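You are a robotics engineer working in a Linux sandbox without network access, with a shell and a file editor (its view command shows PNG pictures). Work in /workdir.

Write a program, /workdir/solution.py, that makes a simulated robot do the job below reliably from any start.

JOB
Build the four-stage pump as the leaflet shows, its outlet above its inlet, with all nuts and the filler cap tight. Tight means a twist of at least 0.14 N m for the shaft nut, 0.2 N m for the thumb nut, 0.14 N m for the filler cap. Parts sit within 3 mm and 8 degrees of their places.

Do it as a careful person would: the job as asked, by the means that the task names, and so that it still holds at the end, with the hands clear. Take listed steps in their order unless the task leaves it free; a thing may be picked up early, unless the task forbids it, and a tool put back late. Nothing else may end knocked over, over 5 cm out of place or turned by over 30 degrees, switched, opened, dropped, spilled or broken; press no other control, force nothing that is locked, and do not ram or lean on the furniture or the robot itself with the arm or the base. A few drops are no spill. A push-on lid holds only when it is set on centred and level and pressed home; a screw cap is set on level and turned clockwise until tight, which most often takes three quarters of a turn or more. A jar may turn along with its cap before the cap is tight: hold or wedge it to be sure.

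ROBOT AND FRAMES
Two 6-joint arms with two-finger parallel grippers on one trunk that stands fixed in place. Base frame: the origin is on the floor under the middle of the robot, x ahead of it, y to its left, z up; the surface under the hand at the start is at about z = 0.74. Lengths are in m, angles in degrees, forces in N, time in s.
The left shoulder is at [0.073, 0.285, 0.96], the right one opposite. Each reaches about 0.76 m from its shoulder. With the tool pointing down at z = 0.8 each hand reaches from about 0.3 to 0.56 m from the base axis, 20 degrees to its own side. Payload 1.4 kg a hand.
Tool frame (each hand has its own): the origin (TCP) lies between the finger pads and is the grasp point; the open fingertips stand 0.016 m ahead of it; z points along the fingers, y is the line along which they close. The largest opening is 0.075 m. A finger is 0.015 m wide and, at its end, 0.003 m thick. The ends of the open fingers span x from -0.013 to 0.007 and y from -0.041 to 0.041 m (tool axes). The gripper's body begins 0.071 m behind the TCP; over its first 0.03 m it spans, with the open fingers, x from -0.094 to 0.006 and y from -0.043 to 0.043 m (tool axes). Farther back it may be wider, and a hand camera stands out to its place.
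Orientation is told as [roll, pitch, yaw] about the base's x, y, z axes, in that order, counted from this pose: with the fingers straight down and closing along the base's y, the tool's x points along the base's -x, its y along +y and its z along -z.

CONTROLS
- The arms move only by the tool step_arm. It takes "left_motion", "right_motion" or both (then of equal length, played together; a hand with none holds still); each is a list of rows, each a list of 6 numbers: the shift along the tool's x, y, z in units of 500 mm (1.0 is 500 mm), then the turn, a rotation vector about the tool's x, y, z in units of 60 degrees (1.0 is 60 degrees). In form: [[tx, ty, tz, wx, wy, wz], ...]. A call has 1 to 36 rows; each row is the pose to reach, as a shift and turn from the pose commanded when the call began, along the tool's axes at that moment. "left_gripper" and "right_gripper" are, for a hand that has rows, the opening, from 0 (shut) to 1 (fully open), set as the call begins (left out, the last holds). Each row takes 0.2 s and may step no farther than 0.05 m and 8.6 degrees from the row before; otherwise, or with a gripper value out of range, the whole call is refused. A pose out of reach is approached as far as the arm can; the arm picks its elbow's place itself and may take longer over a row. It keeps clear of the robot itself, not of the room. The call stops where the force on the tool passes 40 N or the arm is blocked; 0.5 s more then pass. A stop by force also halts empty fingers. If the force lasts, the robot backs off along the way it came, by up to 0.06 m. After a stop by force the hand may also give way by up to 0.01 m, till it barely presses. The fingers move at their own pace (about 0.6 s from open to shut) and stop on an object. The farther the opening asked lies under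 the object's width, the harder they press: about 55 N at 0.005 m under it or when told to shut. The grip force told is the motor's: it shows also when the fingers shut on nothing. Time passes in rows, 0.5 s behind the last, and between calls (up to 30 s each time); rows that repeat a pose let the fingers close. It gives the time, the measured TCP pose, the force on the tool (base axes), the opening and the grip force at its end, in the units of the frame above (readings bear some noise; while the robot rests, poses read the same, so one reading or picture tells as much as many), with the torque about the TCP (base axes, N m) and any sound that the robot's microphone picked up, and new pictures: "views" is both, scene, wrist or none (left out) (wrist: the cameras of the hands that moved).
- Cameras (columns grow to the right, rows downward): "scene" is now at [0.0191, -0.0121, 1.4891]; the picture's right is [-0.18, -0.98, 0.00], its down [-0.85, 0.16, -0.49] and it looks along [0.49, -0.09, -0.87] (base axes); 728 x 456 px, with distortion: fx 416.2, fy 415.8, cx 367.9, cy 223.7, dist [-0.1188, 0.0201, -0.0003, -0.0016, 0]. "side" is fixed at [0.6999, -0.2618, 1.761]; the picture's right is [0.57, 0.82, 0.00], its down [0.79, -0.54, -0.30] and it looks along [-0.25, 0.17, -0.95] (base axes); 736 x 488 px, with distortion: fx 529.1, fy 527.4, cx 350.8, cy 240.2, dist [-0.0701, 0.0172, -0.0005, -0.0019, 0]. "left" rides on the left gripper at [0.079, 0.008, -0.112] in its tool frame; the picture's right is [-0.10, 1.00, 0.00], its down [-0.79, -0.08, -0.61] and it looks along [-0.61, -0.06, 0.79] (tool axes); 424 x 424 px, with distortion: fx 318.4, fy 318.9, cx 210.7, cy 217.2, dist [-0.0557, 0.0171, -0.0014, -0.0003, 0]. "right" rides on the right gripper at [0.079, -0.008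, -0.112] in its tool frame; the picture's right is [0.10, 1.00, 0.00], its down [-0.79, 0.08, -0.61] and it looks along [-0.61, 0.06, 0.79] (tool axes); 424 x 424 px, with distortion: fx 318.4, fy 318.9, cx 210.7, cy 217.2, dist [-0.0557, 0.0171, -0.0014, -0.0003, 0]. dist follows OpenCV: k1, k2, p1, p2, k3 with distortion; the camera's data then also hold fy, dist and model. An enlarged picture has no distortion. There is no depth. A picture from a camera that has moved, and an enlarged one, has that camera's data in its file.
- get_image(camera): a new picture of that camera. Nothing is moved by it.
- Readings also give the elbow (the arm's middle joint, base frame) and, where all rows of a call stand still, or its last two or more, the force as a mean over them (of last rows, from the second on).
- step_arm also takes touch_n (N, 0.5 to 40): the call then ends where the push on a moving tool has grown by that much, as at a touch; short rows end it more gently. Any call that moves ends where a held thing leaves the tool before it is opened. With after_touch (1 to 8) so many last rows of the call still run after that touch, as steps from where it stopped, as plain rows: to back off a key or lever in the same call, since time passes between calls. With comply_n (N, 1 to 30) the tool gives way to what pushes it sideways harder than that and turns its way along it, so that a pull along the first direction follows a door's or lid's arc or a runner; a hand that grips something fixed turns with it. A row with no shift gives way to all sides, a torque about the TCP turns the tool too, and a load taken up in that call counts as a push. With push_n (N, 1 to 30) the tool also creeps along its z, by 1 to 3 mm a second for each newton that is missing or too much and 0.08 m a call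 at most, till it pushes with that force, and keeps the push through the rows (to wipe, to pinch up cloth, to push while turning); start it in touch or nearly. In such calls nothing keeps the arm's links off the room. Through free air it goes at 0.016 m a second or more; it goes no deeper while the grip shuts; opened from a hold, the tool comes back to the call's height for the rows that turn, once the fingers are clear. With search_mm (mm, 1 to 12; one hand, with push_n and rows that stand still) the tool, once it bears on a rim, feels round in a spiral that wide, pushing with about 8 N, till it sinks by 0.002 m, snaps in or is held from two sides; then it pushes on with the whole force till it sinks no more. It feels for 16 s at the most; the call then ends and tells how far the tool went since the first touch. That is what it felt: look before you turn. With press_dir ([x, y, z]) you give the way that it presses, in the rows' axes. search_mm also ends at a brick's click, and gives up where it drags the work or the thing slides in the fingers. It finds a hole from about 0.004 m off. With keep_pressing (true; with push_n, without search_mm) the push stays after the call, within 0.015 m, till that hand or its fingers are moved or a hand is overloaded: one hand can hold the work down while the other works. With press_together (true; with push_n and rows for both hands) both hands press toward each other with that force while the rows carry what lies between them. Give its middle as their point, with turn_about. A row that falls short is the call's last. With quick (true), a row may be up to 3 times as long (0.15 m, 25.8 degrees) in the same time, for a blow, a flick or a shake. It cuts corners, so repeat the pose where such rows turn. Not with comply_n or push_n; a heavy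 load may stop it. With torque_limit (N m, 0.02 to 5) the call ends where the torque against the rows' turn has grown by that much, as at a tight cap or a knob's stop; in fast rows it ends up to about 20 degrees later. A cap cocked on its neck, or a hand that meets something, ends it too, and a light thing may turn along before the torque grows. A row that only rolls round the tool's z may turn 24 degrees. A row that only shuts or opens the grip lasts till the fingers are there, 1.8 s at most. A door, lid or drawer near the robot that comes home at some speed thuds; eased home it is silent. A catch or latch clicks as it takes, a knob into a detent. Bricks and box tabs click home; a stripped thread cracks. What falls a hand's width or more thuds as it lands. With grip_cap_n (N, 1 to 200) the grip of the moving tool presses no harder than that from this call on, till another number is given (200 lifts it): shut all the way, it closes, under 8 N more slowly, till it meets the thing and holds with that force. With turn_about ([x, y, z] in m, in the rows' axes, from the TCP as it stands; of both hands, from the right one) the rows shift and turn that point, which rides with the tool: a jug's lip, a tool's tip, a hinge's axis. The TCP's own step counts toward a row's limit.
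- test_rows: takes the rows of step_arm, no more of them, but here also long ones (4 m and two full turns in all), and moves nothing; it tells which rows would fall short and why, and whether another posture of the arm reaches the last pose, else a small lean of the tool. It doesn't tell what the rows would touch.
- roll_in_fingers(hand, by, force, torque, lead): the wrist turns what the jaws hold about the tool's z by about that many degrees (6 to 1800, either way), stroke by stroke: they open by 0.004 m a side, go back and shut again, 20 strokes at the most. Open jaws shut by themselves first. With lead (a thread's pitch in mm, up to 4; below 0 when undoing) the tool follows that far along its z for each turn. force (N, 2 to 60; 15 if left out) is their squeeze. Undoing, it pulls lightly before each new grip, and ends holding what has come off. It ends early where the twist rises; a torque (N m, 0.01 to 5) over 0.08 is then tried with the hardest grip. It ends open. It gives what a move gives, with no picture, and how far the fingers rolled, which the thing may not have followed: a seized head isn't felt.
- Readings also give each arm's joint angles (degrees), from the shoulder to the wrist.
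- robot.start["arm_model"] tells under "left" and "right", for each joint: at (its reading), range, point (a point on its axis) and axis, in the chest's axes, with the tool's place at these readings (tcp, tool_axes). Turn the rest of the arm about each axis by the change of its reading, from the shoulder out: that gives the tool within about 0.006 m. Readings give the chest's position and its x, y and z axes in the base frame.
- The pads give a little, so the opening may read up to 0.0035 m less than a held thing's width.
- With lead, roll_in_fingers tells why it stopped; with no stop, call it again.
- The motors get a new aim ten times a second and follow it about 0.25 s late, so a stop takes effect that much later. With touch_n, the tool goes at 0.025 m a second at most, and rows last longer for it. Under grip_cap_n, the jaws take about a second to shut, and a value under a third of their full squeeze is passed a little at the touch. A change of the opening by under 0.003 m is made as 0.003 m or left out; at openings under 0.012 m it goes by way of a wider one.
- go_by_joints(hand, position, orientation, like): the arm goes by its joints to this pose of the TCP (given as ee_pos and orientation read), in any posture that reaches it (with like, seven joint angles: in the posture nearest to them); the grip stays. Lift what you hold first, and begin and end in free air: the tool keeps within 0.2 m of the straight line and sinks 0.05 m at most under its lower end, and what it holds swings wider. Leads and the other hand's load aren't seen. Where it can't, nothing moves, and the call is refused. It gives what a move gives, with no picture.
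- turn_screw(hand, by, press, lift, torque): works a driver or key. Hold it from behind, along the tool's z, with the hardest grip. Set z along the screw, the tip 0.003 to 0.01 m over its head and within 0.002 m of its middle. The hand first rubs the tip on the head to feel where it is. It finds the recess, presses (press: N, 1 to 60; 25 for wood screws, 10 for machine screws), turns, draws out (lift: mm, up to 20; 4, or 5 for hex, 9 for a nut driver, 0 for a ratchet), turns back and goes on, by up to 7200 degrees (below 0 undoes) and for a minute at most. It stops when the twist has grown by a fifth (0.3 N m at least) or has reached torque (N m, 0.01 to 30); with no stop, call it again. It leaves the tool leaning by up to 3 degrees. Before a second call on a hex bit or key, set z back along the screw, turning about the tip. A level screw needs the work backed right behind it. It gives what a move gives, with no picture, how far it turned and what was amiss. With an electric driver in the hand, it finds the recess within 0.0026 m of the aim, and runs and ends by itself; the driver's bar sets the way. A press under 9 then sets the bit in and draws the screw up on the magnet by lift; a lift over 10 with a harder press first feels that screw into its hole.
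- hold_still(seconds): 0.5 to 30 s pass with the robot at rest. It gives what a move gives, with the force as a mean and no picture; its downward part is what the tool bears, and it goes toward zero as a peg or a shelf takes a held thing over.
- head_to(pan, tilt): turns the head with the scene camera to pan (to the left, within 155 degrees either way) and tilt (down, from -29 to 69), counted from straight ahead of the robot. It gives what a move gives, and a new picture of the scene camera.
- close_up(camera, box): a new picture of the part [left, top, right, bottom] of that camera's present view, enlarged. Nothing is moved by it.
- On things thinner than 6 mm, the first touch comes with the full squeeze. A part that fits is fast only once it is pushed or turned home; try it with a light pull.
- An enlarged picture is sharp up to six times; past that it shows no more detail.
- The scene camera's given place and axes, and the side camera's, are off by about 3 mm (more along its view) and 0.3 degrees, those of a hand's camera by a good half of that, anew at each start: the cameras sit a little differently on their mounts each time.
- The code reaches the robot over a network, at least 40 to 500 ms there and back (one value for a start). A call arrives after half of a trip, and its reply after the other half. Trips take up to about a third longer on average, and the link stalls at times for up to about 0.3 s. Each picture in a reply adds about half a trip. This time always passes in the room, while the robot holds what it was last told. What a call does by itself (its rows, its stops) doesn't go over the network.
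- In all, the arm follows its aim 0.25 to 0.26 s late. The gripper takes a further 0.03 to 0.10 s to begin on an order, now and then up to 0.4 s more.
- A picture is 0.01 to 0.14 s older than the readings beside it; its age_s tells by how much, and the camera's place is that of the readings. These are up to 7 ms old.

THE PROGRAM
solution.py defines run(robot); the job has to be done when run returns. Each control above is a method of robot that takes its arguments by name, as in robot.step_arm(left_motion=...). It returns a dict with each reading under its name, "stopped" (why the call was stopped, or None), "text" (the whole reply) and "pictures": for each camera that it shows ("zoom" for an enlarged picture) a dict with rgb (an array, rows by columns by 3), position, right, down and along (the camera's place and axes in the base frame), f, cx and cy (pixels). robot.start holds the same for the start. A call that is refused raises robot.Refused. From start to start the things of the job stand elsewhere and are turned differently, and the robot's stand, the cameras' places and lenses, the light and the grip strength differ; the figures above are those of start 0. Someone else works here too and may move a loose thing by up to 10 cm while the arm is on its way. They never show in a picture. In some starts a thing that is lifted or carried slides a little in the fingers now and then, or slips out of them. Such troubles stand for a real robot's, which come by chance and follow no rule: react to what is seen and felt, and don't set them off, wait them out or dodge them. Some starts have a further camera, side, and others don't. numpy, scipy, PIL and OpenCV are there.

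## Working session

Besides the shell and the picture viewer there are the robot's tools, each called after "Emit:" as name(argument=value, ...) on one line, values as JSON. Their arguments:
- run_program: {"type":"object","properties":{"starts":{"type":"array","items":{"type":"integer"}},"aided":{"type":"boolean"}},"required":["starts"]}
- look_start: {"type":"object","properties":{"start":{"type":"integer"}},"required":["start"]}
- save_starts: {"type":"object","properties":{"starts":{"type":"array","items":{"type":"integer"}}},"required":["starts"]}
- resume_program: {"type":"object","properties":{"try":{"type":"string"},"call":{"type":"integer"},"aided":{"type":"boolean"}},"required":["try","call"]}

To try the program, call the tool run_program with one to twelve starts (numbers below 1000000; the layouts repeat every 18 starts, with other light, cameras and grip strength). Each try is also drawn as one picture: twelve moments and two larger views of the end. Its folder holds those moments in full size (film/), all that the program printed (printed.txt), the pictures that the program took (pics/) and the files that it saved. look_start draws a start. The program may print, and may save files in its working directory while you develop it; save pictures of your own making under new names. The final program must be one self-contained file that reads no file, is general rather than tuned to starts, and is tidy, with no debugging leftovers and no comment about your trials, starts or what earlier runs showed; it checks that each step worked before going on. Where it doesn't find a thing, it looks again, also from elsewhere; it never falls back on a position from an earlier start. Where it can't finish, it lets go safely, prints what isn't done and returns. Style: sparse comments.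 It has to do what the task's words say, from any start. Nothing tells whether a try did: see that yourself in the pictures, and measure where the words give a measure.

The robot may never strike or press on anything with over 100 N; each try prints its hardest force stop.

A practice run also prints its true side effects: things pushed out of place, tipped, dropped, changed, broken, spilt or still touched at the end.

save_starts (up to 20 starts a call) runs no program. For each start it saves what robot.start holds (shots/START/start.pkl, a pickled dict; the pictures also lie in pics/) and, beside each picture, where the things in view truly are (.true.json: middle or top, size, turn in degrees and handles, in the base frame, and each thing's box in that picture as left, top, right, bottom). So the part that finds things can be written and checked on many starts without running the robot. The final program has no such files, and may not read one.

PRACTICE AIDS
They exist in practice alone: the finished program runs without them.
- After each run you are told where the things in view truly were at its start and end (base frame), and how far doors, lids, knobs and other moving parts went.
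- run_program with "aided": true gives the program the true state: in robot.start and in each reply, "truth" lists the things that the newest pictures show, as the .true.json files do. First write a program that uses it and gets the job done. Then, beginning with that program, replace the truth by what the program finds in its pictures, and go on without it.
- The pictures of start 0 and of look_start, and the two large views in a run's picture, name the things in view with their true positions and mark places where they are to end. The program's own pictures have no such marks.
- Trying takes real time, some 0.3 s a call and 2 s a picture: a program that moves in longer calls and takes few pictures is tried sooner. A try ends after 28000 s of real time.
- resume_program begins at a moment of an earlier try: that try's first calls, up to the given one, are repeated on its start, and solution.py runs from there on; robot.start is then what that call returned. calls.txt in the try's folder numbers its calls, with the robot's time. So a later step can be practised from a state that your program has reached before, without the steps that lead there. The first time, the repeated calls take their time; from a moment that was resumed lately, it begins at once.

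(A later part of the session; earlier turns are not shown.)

View /tmp/m.png

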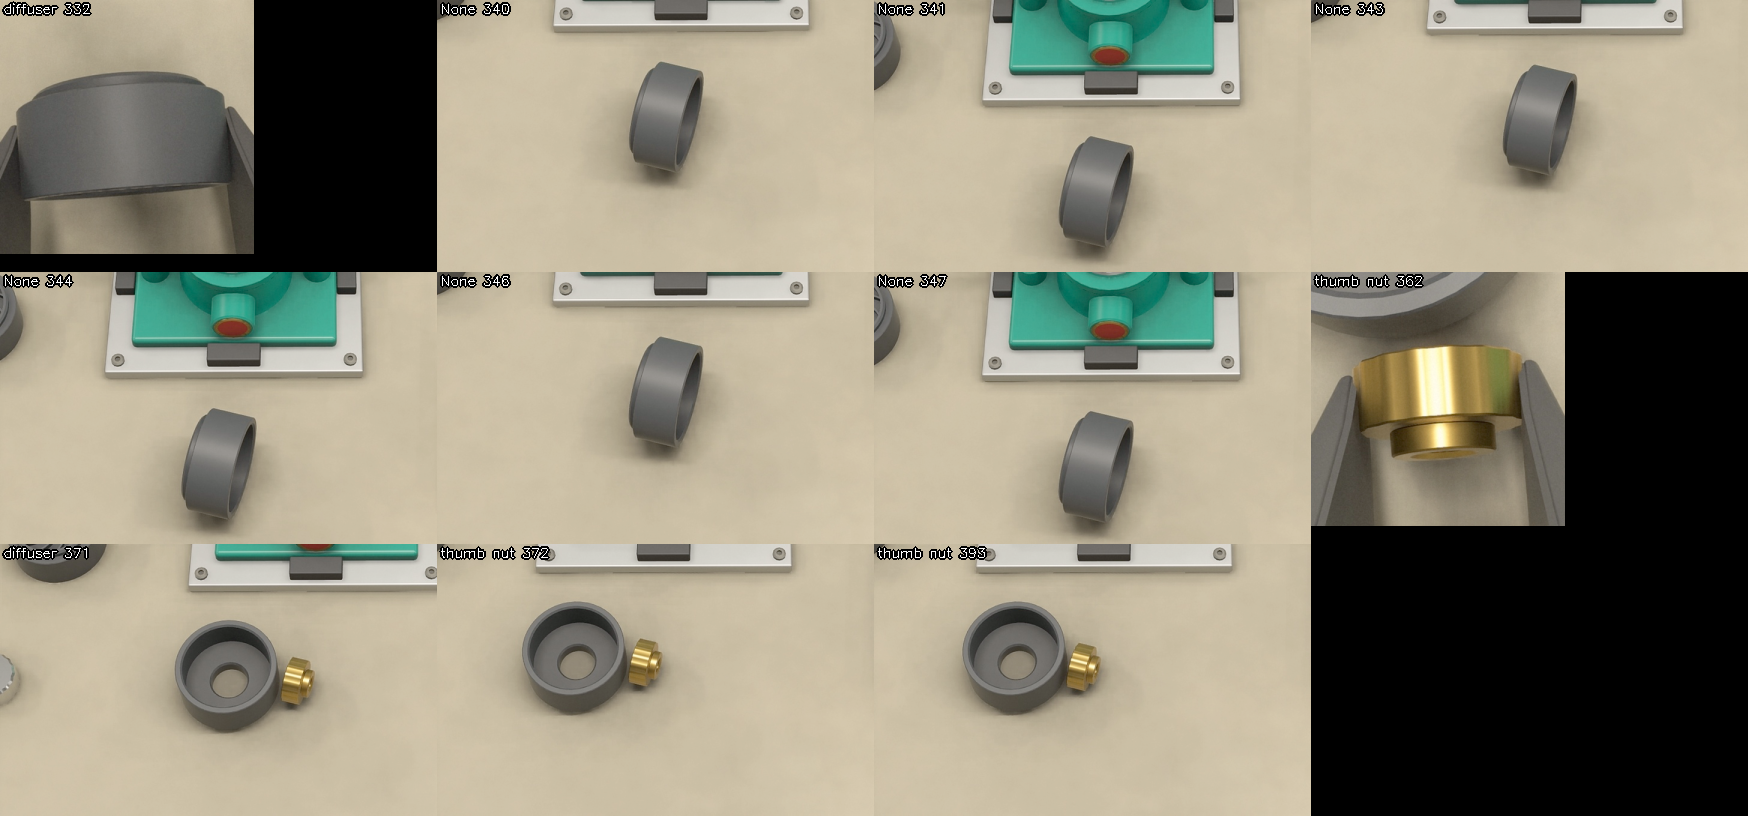

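```bash
cd /workdir; ls; wc -l src/*.py; cat dev/final.py; grep -n "UNDERSIDES" -A12 src/c_models.py | head -80
```

```text
bak
dev
pics
runs
shots
solution.py
src
start0
tools
   148 src/a_geometry.py
   259 src/b_vision.py
   214 src/c_models.py
   245 src/d_arm.py
   225 src/e_bench.py
   204 src/f_plan.py
   218 src/g_survey.py
   670 src/h_job.py
  2183 total
import ast, glob, re, collections, builtins
src = ''.join(open(f).read() for f in sorted(glob.glob('/workdir/src/*.py')))
out = ''.join(l for l in src.splitlines(True) if not re.match(r'\s*(log|keep|checkpoint)\(', l))
tree = ast.parse(out)
open('/workdir/solution.py', 'w').write(out)
print('lines', out.count('\n'), 'long', [i + 1 for i, l in enumerate(out.split('\n')) if len(l) > 120])
loads = collections.Counter(n.id for n in ast.walk(tree) if isinstance(n, ast.Name) and isinstance(n.ctx, ast.Load))
attrs = collections.Counter(n.attr for n in ast.walk(tree) if isinstance(n, ast.Attribute) and isinstance(n.ctx, ast.Load))
top = set()
for n in tree.body:
    if isinstance(n, (ast.FunctionDef, ast.ClassDef)): top.add(n.name)
    elif isinstance(n, ast.Assign): top |= {m.id for t in n.targets for m in ast.walk(t) if isinstance(m, ast.Name)}
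    elif isinstance(n, (ast.Import, ast.ImportFrom)): top |= {a.asname or a.name for a in n.names}
print('unused top', [n for n in top if not loads[n]])
for c in tree.body:
    if isinstance(c, ast.ClassDef):
        print(end=''.join('unused method %s.%s\n' % (c.name, f.name) for f in c.body if isinstance(f, ast.FunctionDef) and not attrs[f.name] and f.name[0] != '_'))
print('attrs stored not read', {n.attr for n in ast.walk(tree) if isinstance(n, ast.Attribute) and isinstance(n.ctx, ast.Store)} - set(attrs))
print('keywords not read', {k.arg for n in ast.walk(tree) if isinstance(n, ast.Call) and getattr(n.func, 'id', '') == 'SimpleNamespace' for k in n.keywords} - set(attrs))
funcs = [f for f in tree.body if isinstance(f, ast.FunctionDef)] + [f for c in tree.body if isinstance(c, ast.ClassDef) for f in c.body if isinstance(f, ast.FunctionDef)]
for f in funcs:
    st = {n.id for n in ast.walk(f) if isinstance(n, ast.Name) and isinstance(n.ctx, ast.Store)} | {n.arg for n in ast.walk(f) if isinstance(n, ast.arg)}
    st |= {n.name for n in ast.walk(f) if isinstance(n, (ast.FunctionDef, ast.ExceptHandler)) and n is not f and n.name}
    ld = {n.id for n in ast.walk(f) if isinstance(n, ast.Name) and isinstance(n.ctx, ast.Load)}
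    if st - ld - {'_', 'self'}: print('unused in', f.name, st - ld - {'_', 'self'})
    if ld - st - top - set(dir(builtins)): print('UNDEFINED in', f.name, ld - st - top - set(dir(builtins)))
49:UNDERSIDES = {
50-    "diffuser": [[28.94, 0, ROUND], [24.94, 0.6, ROUND], [29.06, 23.6, NEAR], [10.5, 18, NEAR], [10.4, 28, FAR]],
51-    "thumb nut": [[8.19, 0, ROUND], [4.53, 0.28, ROUND], [13.14, 4.08, ROUND], [13.12, 13.6, NEAR]],
52-    "cap": [[14.5, 0.19, ROUND], [10.19, 0, ROUND], [14.57, 12.74, NEAR]],
53-}
54-
55-
56-def in_metres(edges):
57-    return np.vstack(edges) * ([MM] * 3 + [1] * 8)
58-
59-
60-def polyline(points, channel=ANY, sign=0, n=1):
61-    """Edges along a chain of points that has its outside on the right, seen from above."""
--
71:        rims = UNDERSIDES.get(kind) or [[r, rims[0][1] - z, half] for r, z, half in rims]
72-    edges = [flanks([0, 0], r, low, high, eye, n=int(high - low) // 2 + 2) for r, low, high in walls]
73-    for r, z, half in rims:
74-        if knurl:
75-            k = np.arange(2 * knurl[0] + 1)
76-            rim = polyline(r * (1 - knurl[1] * (k % 2))[:, None] * toward(k * 180 / knurl[0]) + z * UP)
77-        else:
78-            rim = ring(z * UP, r, n=40)
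79-        shown = half is ROUND or np.abs(wrap(bearing(rim) - bearing(eye) - half)) < 80
80-        edges.append(rim[shown].reshape(-1, rim.shape[1]))
81-    return in_metres(edges)
82-
83-
```

```bash
cd /workdir; cat src/g_survey.py; cat dev/lib.py
```

```text
# ---------------------------------------------------------------- surveying the table

TABLE = 0.74
WHOLE_TABLE = box_points([0.52, 0, TABLE], [0.36, 0.58, 0])
CELL = 0.002


def largest(mask):
    """Cells (row, column) of the largest patch of a mask."""
    _, labels, stats, _ = cv2.connectedComponentsWithStats(mask.astype(np.uint8))
    return np.argwhere(labels == 1 + np.argmax(stats[1:, 4])) if len(stats) > 1 else np.zeros((0, 2), int)


def disc(radius):
    return cv2.getStructuringElement(cv2.MORPH_ELLIPSE, (2 * radius + 1,) * 2)


def morphed(mask, how, radius):
    return cv2.morphologyEx(mask.astype(np.uint8), how, disc(radius)) > 0


def tint(rgb):
    """Brightness, redness and blueness, as logarithms."""
    r, g, b = np.moveaxis(np.log(rgb + 8.0), -1, 0)
    return np.stack([g, r - g, b - g], -1)


class HeadCamera:
    def __init__(self, robot):
        self.robot, self.lens = robot, None

    def turn(self, pan, tilt):
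        self.lens = View(self.robot.head_to(pan=pan, tilt=tilt)["pictures"]["scene"])

    def look(self, points):
        return View(self.robot.close_up(camera="scene", box=self.lens.box_round(points))["pictures"]["zoom"])

    @staticmethod
    def uncertainty(_):
        return slack(0.3, 0.1)


class Chart:
    """A picture laid flat on the table, in colours relative to the table's."""

    ORIGIN = np.array([0.14, -0.58])
    SHAPE = (370, 580)

    def __init__(self, view):
        self.view = view
        self.points = self.place(np.stack(np.indices(self.SHAPE), -1))
        self.valid = view.shows(self.points)
        colours = tint(view.sample(self.points))
        self.table = np.median(colours[self.valid & (np.abs(self.points[..., 0] - 0.52) < 0.2)], axis=0)
        self.colours = colours - self.table
        self.light, self.red, self.blue = np.moveaxis(self.colours, -1, 0)
        self.green = self.valid & (self.red < -0.6)
        self.bluish = self.valid & (self.blue - self.red > 0.38) & ~self.green
        like_table = self.valid & (np.abs(self.light) < 0.35) & (np.abs(self.blue - self.red) < 0.07)
        self.plain = morphed(like_table, cv2.MORPH_OPEN, 3)

    def place(self, cells):
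        xy = self.ORIGIN + np.asarray(cells) * CELL
        return np.concatenate([xy, np.full(xy.shape[:-1] + (1,), TABLE)], -1)

    def hull(self, cells, grow=0):
        mask = np.zeros(self.SHAPE, np.uint8)
        if len(cells) > 2:
            cv2.fillConvexPoly(mask, cv2.convexHull(np.round(cells[:, ::-1]).astype(np.int32)), 1)
        return morphed(mask, cv2.MORPH_DILATE if grow > 0 else cv2.MORPH_ERODE, abs(grow))

    def shade(self, points, grow=1):
        """The cells that a convex thing hides."""
        rays = points - self.view.p
        hits = self.view.p[:2] + rays[:, :2] * (TABLE - self.view.p[2]) / rays[:, 2:].clip(max=-0.02)
        return self.hull((hits - self.ORIGIN) / CELL, grow)

    def footprint(self, block, grow):
        x, y, long, wide, yaw, _, top = block
        corners = box_points(0, [long, wide, (top - TABLE) / 2]) @ about(2, yaw * DEG).T
        return self.shade([x, y, (TABLE + top) / 2] + corners, grow)

    def tabletop(self):
        labels = cv2.connectedComponents(self.plain.astype(np.uint8))[1]
        middle = self.plain & (np.abs(self.points[..., 0] - 0.55) < 0.1) & (np.abs(self.points[..., 1]) < 0.4)
        return self.hull(np.argwhere(np.isin(labels, np.unique(labels[middle]))), -2)

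    def tray(self):
        cells = largest(self.bluish)
        if len(cells) < 2000:
            return []
        top = TABLE + 0.012
        rim = self.view.on_level(self.view.pixel(self.place(cells)), top - 0.006)[:, :2]
        middle, sides, yaw = cv2.minAreaRect(rim.astype(np.float32))
        return [[*middle, *np.divide(sides, 2), yaw, 0, top]]

    def leaflet(self):
        """A wall along the foot of the leaflet's stand."""
        white = self.valid & (self.light > 0.03) & (self.blue - self.red > 0.08) & (self.points[..., 0] > 0.55)
        cells = largest(morphed(morphed(white, cv2.MORPH_OPEN, 1), cv2.MORPH_CLOSE, 2))
        if len(cells) < 1500:
            return []
        sheet = self.hull(cells)
        columns = np.flatnonzero(sheet.any(0))
        foot = self.place(np.c_[sheet.argmax(0)[columns], columns])
        inner = foot[len(foot) // 5:-len(foot) // 5]
        slope, offset = np.polyfit(inner[:, 1], inner[:, 0], 1)
        ends = foot[foot[:, 0] < slope * foot[:, 1] + offset + 0.01][[0, -1], 1]
        y, yaw = ends.mean(), -np.arctan(slope) / DEG
        return [[slope * y + offset + 0.15, y, 0.15, np.ptp(ends) / 2 + 0.005, yaw, 0, TABLE + 0.3]]

    def things(self, seen, tray):
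        """The cells where something covers the table or the tray."""
        weight = (self.plain & seen).astype(np.float32)[..., None]
        smooth = cv2.GaussianBlur(np.dstack([self.colours * weight, weight]), (0, 0), 12)
        odd = np.linalg.norm((self.colours - smooth[..., :3] / (smooth[..., 3:] + 1e-4)) * [1, 1.5, 1.5], axis=-1)
        covered = cv2.GaussianBlur(odd.clip(max=0.3), (0, 0), 1.5) > 0.045 + np.median(odd[self.plain])
        for block in tray:
            floor = self.footprint(block, -5)
            covered &= ~self.footprint(block, 2)
            if (floor & self.bluish).any():
                blueness = self.blue - self.red
                covered |= floor & (blueness < 0.78 * np.median(blueness[floor & self.bluish]))
        return ndimage.binary_fill_holes(morphed(covered & seen, cv2.MORPH_CLOSE, 2))


def find_pump(camera):
    """The pump's base: the green thing that its edge model fits."""
    for pan, tilt in ((0, 56), (15, 54), (-15, 54), (0, 48)):
        camera.turn(pan, tilt)
        chart = Chart(camera.lens)
        green = morphed(chart.green, cv2.MORPH_CLOSE, 4)
        for _ in range(2):
            cells = largest(green)
            if len(cells) > 300:
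                green[tuple(cells.T)] = False
                t = chart.view.on_level(chart.view.pixel(chart.place(cells.mean(0))), TABLE + 0.022) - 0.022 * UP
                view = camera.look(box_points(t + 0.07 * UP, [0.07, 0.09, 0.1]))
                fit = search_model(view, base_edges, t, EYE, slack([8, 8, 0.1], [0.02, 0.02, 2]))
                log("pump", fit.t * 1e3, rotvec(fit.R) / DEG, fit.score)
                if fit.score > 0.4:
                    return Bench(fit.t, fit.R)
    raise Trouble("the pump's base is not in sight")


class Survey:
    """Brings the list of loose parts up to date from one camera's view."""

    def __init__(self, bench, camera, points=None):
        self.bench, self.camera = bench, camera
        self.chart = chart = Chart(camera.look(WHOLE_TABLE if points is None else points))
        if points is None:
            bench.tabletop, bench.tray = chart.tabletop(), chart.tray() or bench.tray
            bench.walls = bench.walls or chart.leaflet()
        self.seen = chart.valid & bench.tabletop
        for block in bench.walls + OWN_BODY[:1] * isinstance(camera, HeadCamera):
            self.seen &= ~chart.footprint(block, 2)
        for solid in bench.outlines():
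            self.seen &= ~chart.shade(solid, 2)
        self.covered = chart.things(self.seen, bench.tray)
        bench.loose = [part for part in bench.loose if self.still_there(part)]
        for part in bench.loose:
            self.covered &= ~chart.shade(part.outline(), 3)
        for _ in range(30):
            depth = cv2.distanceTransform(self.covered.astype(np.uint8), cv2.DIST_L2, 5) * CELL
            cell = np.unravel_index(depth.argmax(), depth.shape)
            if depth[cell] < 0.0065:
                break
            self.identify(chart.place(cell), depth[cell])

    def still_there(self, part):
        top = part.size.radius * toward(np.arange(0, 360, 45)) + min(part.size.height, 0.024) * UP
        cells = self.chart.shade(part.t + top @ part.R.T, 0)
        return (cells & self.seen).sum() < 0.4 * cells.sum() + 1 or self.covered[cells & self.seen].mean() > 0.5

    def attitudes(self, name):
        """The ways in which a part may lie; one that was lost may also be upside down or on its side."""
        period = KINDS[name].period
        upward = about(2, np.arange(0, period if period < 360 or name == "head" else 1, 10) * DEG)
        if name not in self.bench.lost or name not in TURNED:
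            return upward
        sideways = about(2, np.arange(0, 360, 15) * DEG) @ about(1, 90 * DEG)
        return np.vstack([upward, sideways] + [upward @ FLIP] * (name in UNDERSIDES))

    def identify(self, spot, radius):
        """Looks closely at a patch and lists the part whose edges and colour fit it best."""
        bench, chart = self.bench, self.chart
        view = self.camera.look(box_points(spot, [0.05, 0.05, 0.02]))
        for solid in bench.outlines():
            view.cover(solid)
        in_tray = bench.tray and gaps(spot + 0.005 * UP, 0, bench.tray) < 0
        doubt = self.camera.uncertainty(spot)
        best, rating = None, 0.42
        for name, size in KINDS.items():
            if not 0.25 * size.radius < radius < 1.5 * size.radius + 0.008:
                continue
            t = chart.view.on_level(chart.view.pixel(spot), TABLE + size.height / 2)
            t[2] = TABLE + 0.0035 * bool(in_tray)
            rim = 0.78 * size.radius * toward(np.arange(0, 360, 15)) + min(size.height, 0.028) * UP
            if name == "head" and not (chart.green & chart.shade(t + rim)).any():
                continue
            shift = 3 + 150 * radius + 500 * max(size.radius - radius, 0)
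            B = widened(doubt @ doubt.T, [shift, shift, 0.3], [0.1, 0.1, 5])
            fits = [fit_model(view, part_edges(name), laid(size, t, R), R, B, 2) for R in self.attitudes(name)]
            fit = max(fits, key=by_score)
            hue = (np.median(tint(view.sample(fit.t + rim[None] @ fit.R.T))[0], axis=0) - chart.table)[1:]
            score = fit.score - 0.3 * np.linalg.norm(hue - size.hue)
            if score > rating:
                best, rating = Part(name, fit.t, at_rest(fit.R)), score
        log("identify", spot[:2], "%.0f" % (radius * 1e3), best and best.name, "%.2f" % rating, best and best.R[:, 2])
        keep("identify", view, name=best and best.name, t=best and best.t, Rt=best and best.R, score=rating, spot=spot, radius=radius, table=chart.table)
        self.covered &= ~chart.shade(spot + (radius + 0.004) * toward(np.arange(0, 360, 30)))
        if best:
            self.covered &= ~chart.shade(best.outline(), 3)
            others = [part for part in bench.loose if np.linalg.norm(part.middle - best.middle) > best.size.radius]
            bench.loose = others + [best]
import glob, pickle, sys, time
for f in sorted(glob.glob('/workdir/src/*.py')): exec(compile(open(f).read(), f, 'exec'))
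np.set_printoptions(precision=4, suppress=True, linewidth=200)
def as_view(d):
    v = View(dict(position=d['p'], right=d['R'][:, 0], down=d['R'][:, 1], along=d['R'][:, 2], f=d['f'][0], fy=d['f'][1], cx=d['c'][0], cy=d['c'][1], rgb=cv2.imdecode(d['png'], 1)))
    v.mask = cv2.imdecode(d['mask'], 0); v.d = d
    return v
def kept(pattern, tag=None):
    out = []
    for f in sorted(glob.glob(f'/workdir/runs/{pattern}/kept.pkl')):
        for d in pickle.load(open(f, 'rb')):
            d['run'] = f.split('/')[-2]
            if tag is None or d['tag'] == tag or (isinstance(tag, tuple) and d['tag'] in tag): out.append(d)
    return out
def drawn(v, *models, scale=1, gamma=1, label=None):
    im = cv2.resize((255 * (v.rgb / 255.) ** gamma).astype(np.uint8), None, fx=scale, fy=scale, interpolation=cv2.INTER_CUBIC if scale >= 1 else cv2.INTER_AREA)
    for k, (model, t, R) in enumerate(models):
        cam = v.seen_from(t, R); E = model(cam[0]); E = E[v.shows(E[:, :3], cam)]
        for q in v.pixel(E[:, :3], cam): cv2.circle(im, tuple(np.round(((q + .5) * scale - .5) * 16).astype(int)), 16, [(255, 255, 0), (255, 0, 255), (0, 255, 255)][k % 3], -1, cv2.LINE_AA, 4)
    if label: cv2.putText(im, label, (3, 13), 0, .45, (0, 0, 0), 3); cv2.putText(im, label, (3, 13), 0, .45, (255, 255, 255), 1)
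    return im
def show(ims, cols, out='/tmp/m.png'):
    h = max(i.shape[0] for i in ims); w = max(i.shape[1] for i in ims); rows = -(-len(ims) // cols)
    W = np.zeros((rows * h, cols * w, 3), np.uint8)
    for k, i in enumerate(ims): W[k // cols * h:k // cols * h + i.shape[0], k % cols * w:k % cols * w + i.shape[1]] = i
    cv2.imwrite(out, W[:, :, ::-1])

# ---- bundle fit of dimensions
_unhidden = unhidden
class Replay:
    mode = None; keep = None
def unhidden(E, eye, *a, **k):
    if Replay.mode == 'play': return E[Replay.keep]
    tagged = _unhidden(np.c_[E, np.arange(len(E))], eye, *a, **k)
    Replay.keep = tagged[:, -1].astype(int)
    return tagged[:, :-1]
def bundle(items, get, put, sigma, spans=(6, 5, 4, 3, 3, 3), shared=True):
    """items: dicts v, model, t, R, B (twist prior about t0,R0), group"""
    x0 = get().copy(); x = x0.copy(); n = len(x)
    for it in items: it.setdefault('t0', it['t']); it.setdefault('R0', it['R'])
    for span in spans:
        H = np.diag(1 / sigma ** 2); g = (x0 - x) / sigma ** 2; back = []; allr = []
        for it in items:
            v = it['v']; cam = v.seen_from(it['t'], it['R']); Replay.mode = None; put(x)
            E = it['model'](cam[0]); ok = v.shows(E[:, :3], cam); E = E[ok]
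            u, nr, tg = edge_pixels(v, E, cam); off, st = find_steps(v, E, u, nr, tg, span + 1)
            j = np.argmax(st / (st.max(1, keepdims=True) + 1e-6) / (1 + (off / span * 2) ** 2), 1); i = np.arange(len(j)); r = off[i, j]
            w = st[i, j] / (st[i, j] + .02) / (1 + (r / (span / 3)) ** 2) ** 2 / 1.0
            Replay.mode = 'play'; J = np.zeros((len(E), n))
            for k in range(n):
                y = x.copy(); y[k] += sigma[k] * 1e-3; put(y); E2 = it['model'](cam[0])
                if len(E2) == len(ok): J[:, k] = ((v.pixel(E2[ok, :3], cam) - u) * nr).sum(1) / (sigma[k] * 1e-3)
            Replay.mode = None
            A = np.einsum('ni,nij->nj', nr, pixel_motion(v, E[:, :3], it['t'], it['R']))
            P = np.linalg.inv(it['B'] @ it['B'].T); e = np.r_[it['t0'] - it['t'], rotvec(it['R0'] @ it['R'].T)]
            Haa = np.linalg.inv((A * w[:, None]).T @ A + P); Hax = (A * w[:, None]).T @ J; ga = A.T @ (w * r) + P @ e
            H += (J * w[:, None]).T @ J - Hax.T @ Haa @ Hax; g += J.T @ (w * r) - Hax.T @ Haa @ ga; back.append((Haa, Hax, ga)); allr.append(r); it['r'] = r
        dx = np.linalg.solve(H, g); x = x + dx
        for it, (Haa, Hax, ga) in zip(items, back): it['t'], it['R'] = twisted(it['t'], it['R'], Haa @ (ga - Hax @ dx))
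        r = np.abs(np.concatenate(allr)); print('  span', span, 'median %.2f' % np.median(r), 'within 1px %.2f' % (r < 1).mean())
    put(x); return x, np.sqrt(np.diag(np.linalg.inv(H)))
def ns_access(ns, fixed=(), sig={}, default=1.5):
    keys = list(vars(ns))
    def put(x):
        for k, v in zip(keys, x): setattr(ns, k, float(v))
    return (lambda: np.array([getattr(ns, k) for k in keys], float)), put, np.array([1e-3 if k in fixed else sig.get(k, default) for k in keys]), keys
def turned_access(kind):
    rims, walls, knurl = TURNED[kind]; slots = [(r, k) for r in rims for k in (0, 1)] + [(w, 0) for w in walls] + ([(knurl, 1)] if knurl else [])
    def put(x):
        for (o, k), v in zip(slots, x): o[k] = round(float(v), 6)
    sig = np.full(len(slots), .4)
    if knurl: sig[-1] = .01
    return (lambda: np.array([o[k] for o, k in slots], float)), put, sig
KIND = {'shaft seal': 'seal', 'shaft sleeve': 'sleeve', 'rod collar': 'collar', 'outlet head': 'head'}
def multi_yaw(v, model, t, B, yaws):
    return max((fit_model(v, model, t, about(2, y * DEG), B, count=2) for y in yaws), key=lambda f: f.score)
import json
PUMPS={0:(0.495,-0.05),1:(.495,0),11:(.495,0),6:(.495,.05),15:(.495,.05),2:(.495,.05),13:(.495,.05),4:(.495,.1),10:(.495,.1),12:(.495,.1),3:(.495,.1),5:(.495,.15),16:(.495,.15),7:(.395,.15),14:(.545,0),9:(.545,.05),8:(.595,.05),17:(.595,.1)}
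def layout(i):
    s=pickle.load(open(f'/workdir/shots/{i}/start.pkl','rb')); th=json.load(open(f'/workdir/shots/{i}/pics/000_scene.true.json'))['things']
    b=Bench(np.r_[PUMPS[i],.74]-[.005,0,0],EYE)
    for x in th: b.loose.append(Part(KIND.get(x['name'],x['name']),x['centre'][:2]+[x['foot_top_z'][0]],about(2,(x['yaw']+90*(x['name']=='outlet head'))*DEG)))
    g=lambda n:[p.t for p in b.loose if p.name==n]; d=(g('shaft nut')[0]-g('seal')[0])/4; c=g('collar')[0]
    b.loose+=[Part('thumb nut',c+2*d),Part('thumb nut',c+3*d),Part('cap',c+4*d)]
    m=(c+g('shaft nut')[0])/2; b.tray=[[m[0],m[1],.14,.06,bearing(d),0,.752]]
    return s,b
def log(*a): pass
def keep(*a, **k): pass
class Fake:
    Refused = Trouble
    def __init__(s, start): s.start = start
def offline(i):
    s, b = layout(i); job = Job(Fake(s)); job.bench = b
    return job
import io
def load(run, tag):
    n, b = pickle.load(open(f'/workdir/runs/{run}/ckpt.pkl', 'rb'))[tag]
    class U(pickle.Unpickler):
        def persistent_load(s, k): return None if k == 'robot' else globals()[k]
        def find_class(s, m, n): return Trouble if n == 'Refused' else super().find_class(m, n)
    return U(io.BytesIO(b)).load()
```

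```bash
cd /workdir; cat src/c_models.py | sed -n 1,110p; grep -n "def rise" -A25 src/e_bench.py; diff -r bak/src_051 src
```

```text
# ---------------------------------------------------------------- shapes, in mm

MM = 0.001
NEAR, FAR, ROUND = 0, 180, None

# A finger along its length (tool z): its thickness and its far edge (tool x); the near edge is straight.
FINGER = np.array([[15.2, 2.63, -6], [10, 3.64, -10], [0, 5.42, -18], [-10, 7.11, -25], [-20, 10.96, -32],
                   [-35, 17.36, -50], [-55, 23, -85]])
FINGER_NEAR = 6.0
FINGER_BALLS = 64
FINGER_INNER = np.array([[14, -6.2], [10, -9.75], [3, -16.2], [-6, -22.3], [-16, -28.6]])

# Pump frame: origin on the table under the shaft, x away from the robot.
PUMP = SimpleNamespace(
    fixture_x=66.1, fixture_y=78.1, fixture_low=8.6, fixture_top=8.0, screw_x=58.0, screw_y=70.0, screw_r=4.25,
    screw_top=9.8, plate_x=49.05, plate_y=61.4, plate_low=11.4, plate_top=17.9, body_r=32.8, body_top=53.0,
    ring_outer=24.4, ring_low=54.15, ring_inner=20.7, ring_top=57.55, inlet_x=49.4, inlet_z=34.15, inlet_r=10.8,
    rod_y=50.0, rod_r=3.75, rod_thread=178.7, rod_top=197.2, thread_r=3.72, tip_r=2.6, hex_r=5.72, hex_top=136.0,
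    shaft_thread=143.05, shaft_top=154.45)

IMPELLER = SimpleNamespace(
    disc_r=23.5, disc_top=2.25, hub_r=9.1, hub_top=12.0, hex_r=6.1, vane_at=29.4, vane_sweep=4.16, vane_curl=-0.017,
    vane_top=9.1, vane_half=0.9, vane_end=22.3)

HEAD = SimpleNamespace(
    body_r=28.7, shoulder=21.0, top_r=25.95, top=23.65, ear_y=50.0, ear_r=11.8, ear_low=14.15, hole_r=4.4,
    arm_half=9.9, boss_r=12.3, boss_top=32.3, neck_r=8.95, neck_tip=7.9, neck_top=40.0, port_x=46.0, port_z=13.2,
    port_r=10.35)

# Turned parts: rims as (radius, height, the half that shows), walls as (radius, low, high), knurl as (lobes, depth).
TURNED = {
    "seal": ([[11.72, 11, ROUND], [6.3, 11, ROUND], [12.04, 8.27, NEAR], [11.96, 0.1, NEAR]],
             [[12, 8.5, 10.7], [12, 0.3, 2.5]], None),
    "sleeve": ([[9.06, 11.8, FAR], [9.61, 11.39, NEAR], [7.02, 12.04, NEAR], [6.1, 10.91, FAR], [9.58, 0.42, NEAR]],
               [[9.5, 1, 11]], None),
    "collar": ([[8.88, 7.8, FAR], [9.08, 7.79, NEAR], [5.28, 8.08, NEAR], [4.46, 7.1, FAR], [9.01, 0.22, NEAR]],
               [[9, 0.6, 7.4]], None),
    "diffuser": ([[29.02, 0.23, NEAR], [29.07, 23.62, NEAR], [23.46, 28, ROUND], [21.73, 28.3, FAR],
                  [10.4, 28.05, ROUND], [12.09, 28.03, NEAR]], [[29, 1, 23]], None),
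    "shaft nut": ([[8.88, 14, ROUND], [9.74, 13.21, NEAR], [4.54, 14, ROUND], [9.74, 0.3, NEAR]],
                  [[9.6, 1, 13]], [14, 0.029]),
    "thumb nut": ([[12.85, 14, FAR], [13.1, 13.7, NEAR], [4.6, 14.07, ROUND], [13.1, 4.25, NEAR]],
                  [[12.98, 5, 13.5]], [16, 0.031]),
    "cap": ([[13.31, 14, ROUND], [14.59, 12.85, NEAR], [14.6, 0.3, NEAR]], [[14.47, 1, 12.5]], [18, 0.034]),
}
# The rims that show from below, where they differ from those above.
UNDERSIDES = {
    "diffuser": [[28.94, 0, ROUND], [24.94, 0.6, ROUND], [29.06, 23.6, NEAR], [10.5, 18, NEAR], [10.4, 28, FAR]],
    "thumb nut": [[8.19, 0, ROUND], [4.53, 0.28, ROUND], [13.14, 4.08, ROUND], [13.12, 13.6, NEAR]],
    "cap": [[14.5, 0.19, ROUND], [10.19, 0, ROUND], [14.57, 12.74, NEAR]],
}


def in_metres(edges):
    return np.vstack(edges) * ([MM] * 3 + [1] * 8)


def polyline(points, channel=ANY, sign=0, n=1):
    """Edges along a chain of points that has its outside on the right, seen from above."""
    a, b = np.repeat(points[:-1], n, axis=0), np.repeat(points[1:], n, axis=0)
    share = np.tile((np.arange(n) + 0.5) / n, len(points) - 1)[:, None]
    return edge_points(a + share * (b - a), unit(b - a), unit(np.cross(b - a, UP)), channel, sign)


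def turned_edges(kind, eye):
    rims, walls, knurl = TURNED[kind]
    eye = eye / MM
    if eye[2] < 0:
        rims = UNDERSIDES.get(kind) or [[r, rims[0][1] - z, half] for r, z, half in rims]
    edges = [flanks([0, 0], r, low, high, eye, n=int(high - low) // 2 + 2) for r, low, high in walls]
    for r, z, half in rims:
        if knurl:
            k = np.arange(2 * knurl[0] + 1)
            rim = polyline(r * (1 - knurl[1] * (k % 2))[:, None] * toward(k * 180 / knurl[0]) + z * UP)
        else:
            rim = ring(z * UP, r, n=40)
        shown = half is ROUND or np.abs(wrap(bearing(rim) - bearing(eye) - half)) < 80
        edges.append(rim[shown].reshape(-1, rim.shape[1]))
    return in_metres(edges)


def impeller_edges(eye):
    d, eye = IMPELLER, eye / MM
    front = bearing(eye)
    edges = [ring([0, 0, 0], d.disc_r, n=24, middle=front, half=85),
             ring(d.disc_top * UP, d.disc_r, n=16, middle=front, half=70),
             ring(d.hub_top * UP, d.hub_r, LIGHT, -1, 30),
             polyline(d.hex_r * toward(np.arange(7) * 60) + d.hub_top * UP, LIGHT, 1, 4)]
    r = np.linspace(10.5, d.vane_end, 7)[:, None]
    for k in range(6):
        spine = r * toward(60 * k + d.vane_at + (r[:, 0] - 16) * (d.vane_sweep + d.vane_curl * (r[:, 0] - 16)))
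        side = unit(np.cross(np.gradient(spine, axis=0), UP)) * d.vane_half
        spine = spine + d.vane_top * UP
        edges += [polyline(spine + side, LIGHT, -1), polyline((spine - side)[::-1], LIGHT, -1)]
    return unhidden(in_metres(edges), eye * MM, [np.array([0, 0, d.hub_r, 0, d.hub_top]) * MM])


def head_solids():
    d = HEAD
    cylinders = [[0, 0, d.body_r, 0, d.shoulder], [0, 0, d.top_r, 0, d.top], [0, 0, d.boss_r, 0, d.boss_top],
                 [0, 0, d.neck_r, 0, d.neck_top - 1], [0, d.ear_y, d.ear_r, d.ear_low, d.top],
                 [0, -d.ear_y, d.ear_r, d.ear_low, d.top]]
    boxes = [[[-d.arm_half, -d.ear_y, d.ear_low], [d.arm_half, d.ear_y, d.top]],
             [[1 - d.port_x, -8, d.port_z - 8], [0, 8, d.port_z + 8]]]
    return np.array(cylinders) * MM, np.array(boxes) * MM


def head_edges(eye):
97:def rise(size, R):
98-    """Height of a resting part's middle."""
99-    return size.height / 2 if abs(R[2, 2]) > 0.5 else size.radius
100-
101-
102-def laid(size, spot, R):
103-    """Where a part's foot is when the part rests over a spot with these axes."""
104-    return spot + rise(size, R) * UP - size.height / 2 * R[:, 2]
105-
106-
107-def pinch_pose(middle, heading, lean):
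108-    """The tool's pose with the ends of its fingers at a part's middle, about which the part can then be tipped."""
109-    R = leaning(heading, lean)
110-    return middle - 0.013 * R[..., 2], R
111-
112-
113-def grasp_pose(name, t, heading, lean):
114-    """The tool's pose with its fingertips beside a part that stands at t."""
115-    R = leaning(heading, lean)
116-    short = (3.1 - 0.06 * np.asarray(lean, float)[..., None]) * MM
117-    return t + KINDS[name].tips * UP - short * toward(heading) - R @ CORNER, R
118-
119-
120-def gaps(points, radii, blocks):
121-    """Least distance from each ball to the blocks."""
122-    x, y, long, wide, yaw, rounding, top = np.asarray(blocks, np.float32).T
diff -r bak/src_051/a_geometry.py src/a_geometry.py
20a21,24
> class Lost(Trouble):
>     """A part is out of the hand or out of sight, and may have toppled."""
> 
> 
71a76,81
> 
> 
> def at_rest(R):
>     """The nearest axes that stand upright, stand upside down or lie level."""
>     axis = R[:, 2]
>     return rotation(np.cross(axis, unit(axis * (UP if abs(axis[2]) > 0.5 else 1 - UP)))) @ R
diff -r bak/src_051/c_models.py src/c_models.py
47a48,53
> # The rims that show from below, where they differ from those above.
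> UNDERSIDES = {
>     "diffuser": [[28.94, 0, ROUND], [24.94, 0.6, ROUND], [29.06, 23.6, NEAR], [10.5, 18, NEAR], [10.4, 28, FAR]],
>     "thumb nut": [[8.19, 0, ROUND], [4.53, 0.28, ROUND], [13.14, 4.08, ROUND], [13.12, 13.6, NEAR]],
>     "cap": [[14.5, 0.19, ROUND], [10.19, 0, ROUND], [14.57, 12.74, NEAR]],
> }
63a70,71
>     if eye[2] < 0:
>         rims = UNDERSIDES.get(kind) or [[r, rims[0][1] - z, half] for r, z, half in rims]
diff -r bak/src_051/d_arm.py src/d_arm.py
181c181
<                 raise Trouble("the %s slipped out of the fingers" % name)
---
>                 raise Lost("the %s slipped out of the fingers" % name)
diff -r bak/src_051/e_bench.py src/e_bench.py
38a39,49
>     @property
>     def middle(self):
>         return self.t + self.size.height / 2 * self.R[:, 2]
> 
>     @property
>     def toppled(self):
>         return self.R[2, 2] < 0.5
> 
>     def grasp(self, heading, lean):
>         return pinch_pose(self.middle, heading, lean) if self.toppled else grasp_pose(self.name, self.t, heading, lean)
> 
46c57
<         return t + self.size.height / 2 * (UP - R @ self.R[:, 2]) - R @ self.t, R
---
>         return laid(self.size, t, R @ self.R) - R @ self.t, R
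59d69
<         x, y, z = self.t
61c71,73
<             return [[x, y, 0, 0, 0, self.size.radius, z + self.size.height]]
---
>             x, y, z = self.middle
>             return [[x, y, 0, 0, 0, self.size.radius, z + rise(self.size, self.R)]]
>         x, y, z = self.t
84a97,112
> def rise(size, R):
>     """Height of a resting part's middle."""
>     return size.height / 2 if abs(R[2, 2]) > 0.5 else size.radius
> 
> 
> def laid(size, spot, R):
>     """Where a part's foot is when the part rests over a spot with these axes."""
>     return spot + rise(size, R) * UP - size.height / 2 * R[:, 2]
> 
> 
> def pinch_pose(middle, heading, lean):
>     """The tool's pose with the ends of its fingers at a part's middle, about which the part can then be tipped."""
>     R = leaning(heading, lean)
>     return middle - 0.013 * R[..., 2], R
> 
> 
111c139
<         self.tabletop = None
---
>         self.tabletop, self.lost = None, set()
192c220,221
<             gap = self.clearance(arm, np.broadcast_to(p, ok.shape + (3,))[ok], R[ok], width, without, load)
---
>             p, R = np.broadcast_to(p, ok.shape + (3,)), np.broadcast_to(R, ok.shape + (3, 3))
>             gap = self.clearance(arm, p[ok], R[ok], width, without, load)
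diff -r bak/src_051/f_plan.py src/f_plan.py
26a27,28
> # Leans at which a toppled part may be taken and set down again.
> TIPPING = np.array([[-35, 50], [50, -35], [0, 0], [25, 25], [45, 45], [55, 55]])
112c114
<     def free_spots(self, part):
---
>     def free_spots(self, part, count=14):
123c125
<         return chosen[:14]
---
>         return chosen[:count]
157a160,183
> 
>     def righting(self, part, arms):
>         """The best way to give a toppled part a quarter turn toward upright, or to take it where there is room to."""
>         def costs(arm, middle, headings, leans):
>             strain = self.bench.strain(arm, *pinch_pose(middle, headings, leans), part.size.opening, part)
>             return strain + (wrap(headings - bearing(middle - arm.link.base)) / 70) ** 2
> 
>         axis, spots = part.R[:, 2], np.reshape(self.free_spots(part, 40), (-1, 1, 3))
>         there = np.arange(-150, 151, 15)
>         here = there if axis[2] < -0.5 else bearing(axis) + np.array([0, 180])
>         tilts = wrap(np.arctan2(-toward(here) @ axis, axis[2]) / DEG + np.diff(TIPPING))
>         downs = {arm: costs(arm, spots + part.size.height / 2 * UP, there, TIPPING[:, 1:, None]) for arm in self.arms}
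>         room = np.min([down[0] + down[1] for down in downs.values()], axis=0).clip(max=15)
>         plans = []
>         for arm in arms:
>             picks = costs(arm, part.middle, here, TIPPING[:, :1]) + np.abs(tilts) / 5
>             cost = picks[:, :, None, None] + downs[arm][:, None] + room
>             i, j, k, n = np.unravel_index(cost.argmin(), cost.shape)
>             plans.append(SimpleNamespace(cost=cost.min(), arm=arm, part=part, lean=TIPPING[i, 0], pick=here[j],
>                                          place=there[n], spot=spots[k, 0], tilt=tilts[i, j]))
>         plan = min(plans, key=by_cost)
>         if not np.isfinite(plan.cost):
>             raise Trouble("there is no room to right the %s" % part.name)
>         return plan
diff -r bak/src_051/g_survey.py src/g_survey.py
174,175c174,175
<         top = part.t + part.size.radius * toward(np.arange(0, 360, 45)) + min(part.size.height, 0.024) * UP
<         cells = self.chart.shade(top, 0)
---
>         top = part.size.radius * toward(np.arange(0, 360, 45)) + min(part.size.height, 0.024) * UP
>         cells = self.chart.shade(part.t + top @ part.R.T, 0)
177a178,186
>     def attitudes(self, name):
>         """The ways in which a part may lie; one that was lost may also be upside down or on its side."""
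>         period = KINDS[name].period
>         upward = about(2, np.arange(0, period if period < 360 or name == "head" else 1, 10) * DEG)
>         if name not in self.bench.lost or name not in TURNED:
>             return upward
>         sideways = about(2, np.arange(0, 360, 15) * DEG) @ about(1, 90 * DEG)
>         return np.vstack([upward, sideways] + [upward @ FLIP] * (name in UNDERSIDES))
> 
197,199c206,208
<             yaws = np.arange(0, size.period, 10) if size.period < 360 or name == "head" else [0]
<             fit = max((fit_model(view, part_edges(name), t, about(2, yaw * DEG), B, 2) for yaw in yaws), key=by_score)
<             hue = (np.median(tint(view.sample(fit.t + rim[None]))[0], axis=0) - chart.table)[1:]
---
>             fits = [fit_model(view, part_edges(name), laid(size, t, R), R, B, 2) for R in self.attitudes(name)]
>             fit = max(fits, key=by_score)
>             hue = (np.median(tint(view.sample(fit.t + rim[None] @ fit.R.T))[0], axis=0) - chart.table)[1:]
202,203c211,213
<                 best, rating = Part(name, fit.t, upright(fit.R) @ fit.R), score
<         log("identify", spot[:2], "%.0f" % (radius * 1e3), best and best.name, "%.2f" % rating)
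---
>                 best, rating = Part(name, fit.t, at_rest(fit.R)), score
>         log("identify", spot[:2], "%.0f" % (radius * 1e3), best and best.name, "%.2f" % rating, best and best.R[:, 2])
>         keep("identify", view, name=best and best.name, t=best and best.t, Rt=best and best.R, score=rating, spot=spot, radius=radius, table=chart.table)
207c217,218
<             bench.loose = [part for part in bench.loose if np.linalg.norm(part.t - best.t) > best.size.radius] + [best]
---
>             others = [part for part in bench.loose if np.linalg.norm(part.middle - best.middle) > best.size.radius]
>             bench.loose = others + [best]
diff -r bak/src_051/h_job.py src/h_job.py
142c142
<         raise Trouble("the %s is nowhere to be seen" % name)
---
>         raise Lost("the %s is nowhere to be seen" % name)
154c154
<                 fit = max(fit, search_model(view, edges, part.t, about(2, yaw * DEG) @ part.R, B, 0.6, 3), key=by_score)
---
>                 fit = max(fit, search_model(view, edges, part.t, part.R @ about(2, yaw * DEG), B, 0.6, 3), key=by_score)
160c160
<         part.t, part.R = fit.t, upright(fit.R) @ fit.R
---
>         part.t, part.R = fit.t, at_rest(fit.R)
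222c222
<         p, R = grasp_pose(part.name, part.t, plan.pick, plan.lean)
---
>         p, R = part.grasp(plan.pick, plan.lean)
228c228
<         p, R = grasp_pose(part.name, part.t, plan.pick, plan.lean)
---
>         p, R = part.grasp(plan.pick, plan.lean)
232c232
<         p, R = grasp_pose(part.name, part.t, plan.pick, plan.lean)
---
>         p, R = part.grasp(plan.pick, plan.lean)
259c259
<         part = Part(arm.held.name, p + R @ arm.held.t, upright(R @ arm.held.R) @ R @ arm.held.R)
---
>         part = Part(arm.held.name, p + R @ arm.held.t, at_rest(R @ arm.held.R))
261c261
<         part.t[2] = self.bench.level
---
>         part.t[2] = laid(part.size, spot, part.R)[2]
272c272,273
<         for tilt in (0, -6, -12, -20) if options else ():
---
>         tilts = (0, -6, -12, -20) + (90, -90, 180) * (arm.held.name in self.bench.lost)
>         for tilt in tilts if options else ():
308a310,329
>     def quarter_turn(self, part):
>         """Tips a toppled part toward upright and forgets it, so that how it lies is judged anew."""
>         plan = self.planner.righting(part, self.arms)
>         cov = self.hover(plan)
>         plan = self.planner.righting(part, [plan.arm])
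>         log("righting", plan.arm.hand, plan.part.R[:, 2], plan.lean, plan.pick, plan.place, plan.spot, plan.tilt, plan.cost)
>         self.pick(plan, cov)
>         self.set_down(plan.arm, plan.spot, plan.place, plan.tilt)
>         self.park(plan.arm)
>         self.bench.loose.pop()
> 
>     def standing(self, name):
>         """The upright loose parts of a kind; if there is none, a toppled one is righted."""
>         for _ in range(6):
>             parts = self.find(name)
>             if not all(part.toppled for part in parts):
>                 return [part for part in parts if not part.toppled]
>             self.quarter_turn(parts[0])
>         raise Trouble("the %s does not stay upright" % name)
> 
312c333
<             self.planner.last = plan = self.planner.best(place, self.find(place.name))
---
>             self.planner.last = plan = self.planner.best(place, self.standing(place.name))
610a632,633
>                 if isinstance(trouble, Lost):
>                     self.bench.lost.add(place.name)
```

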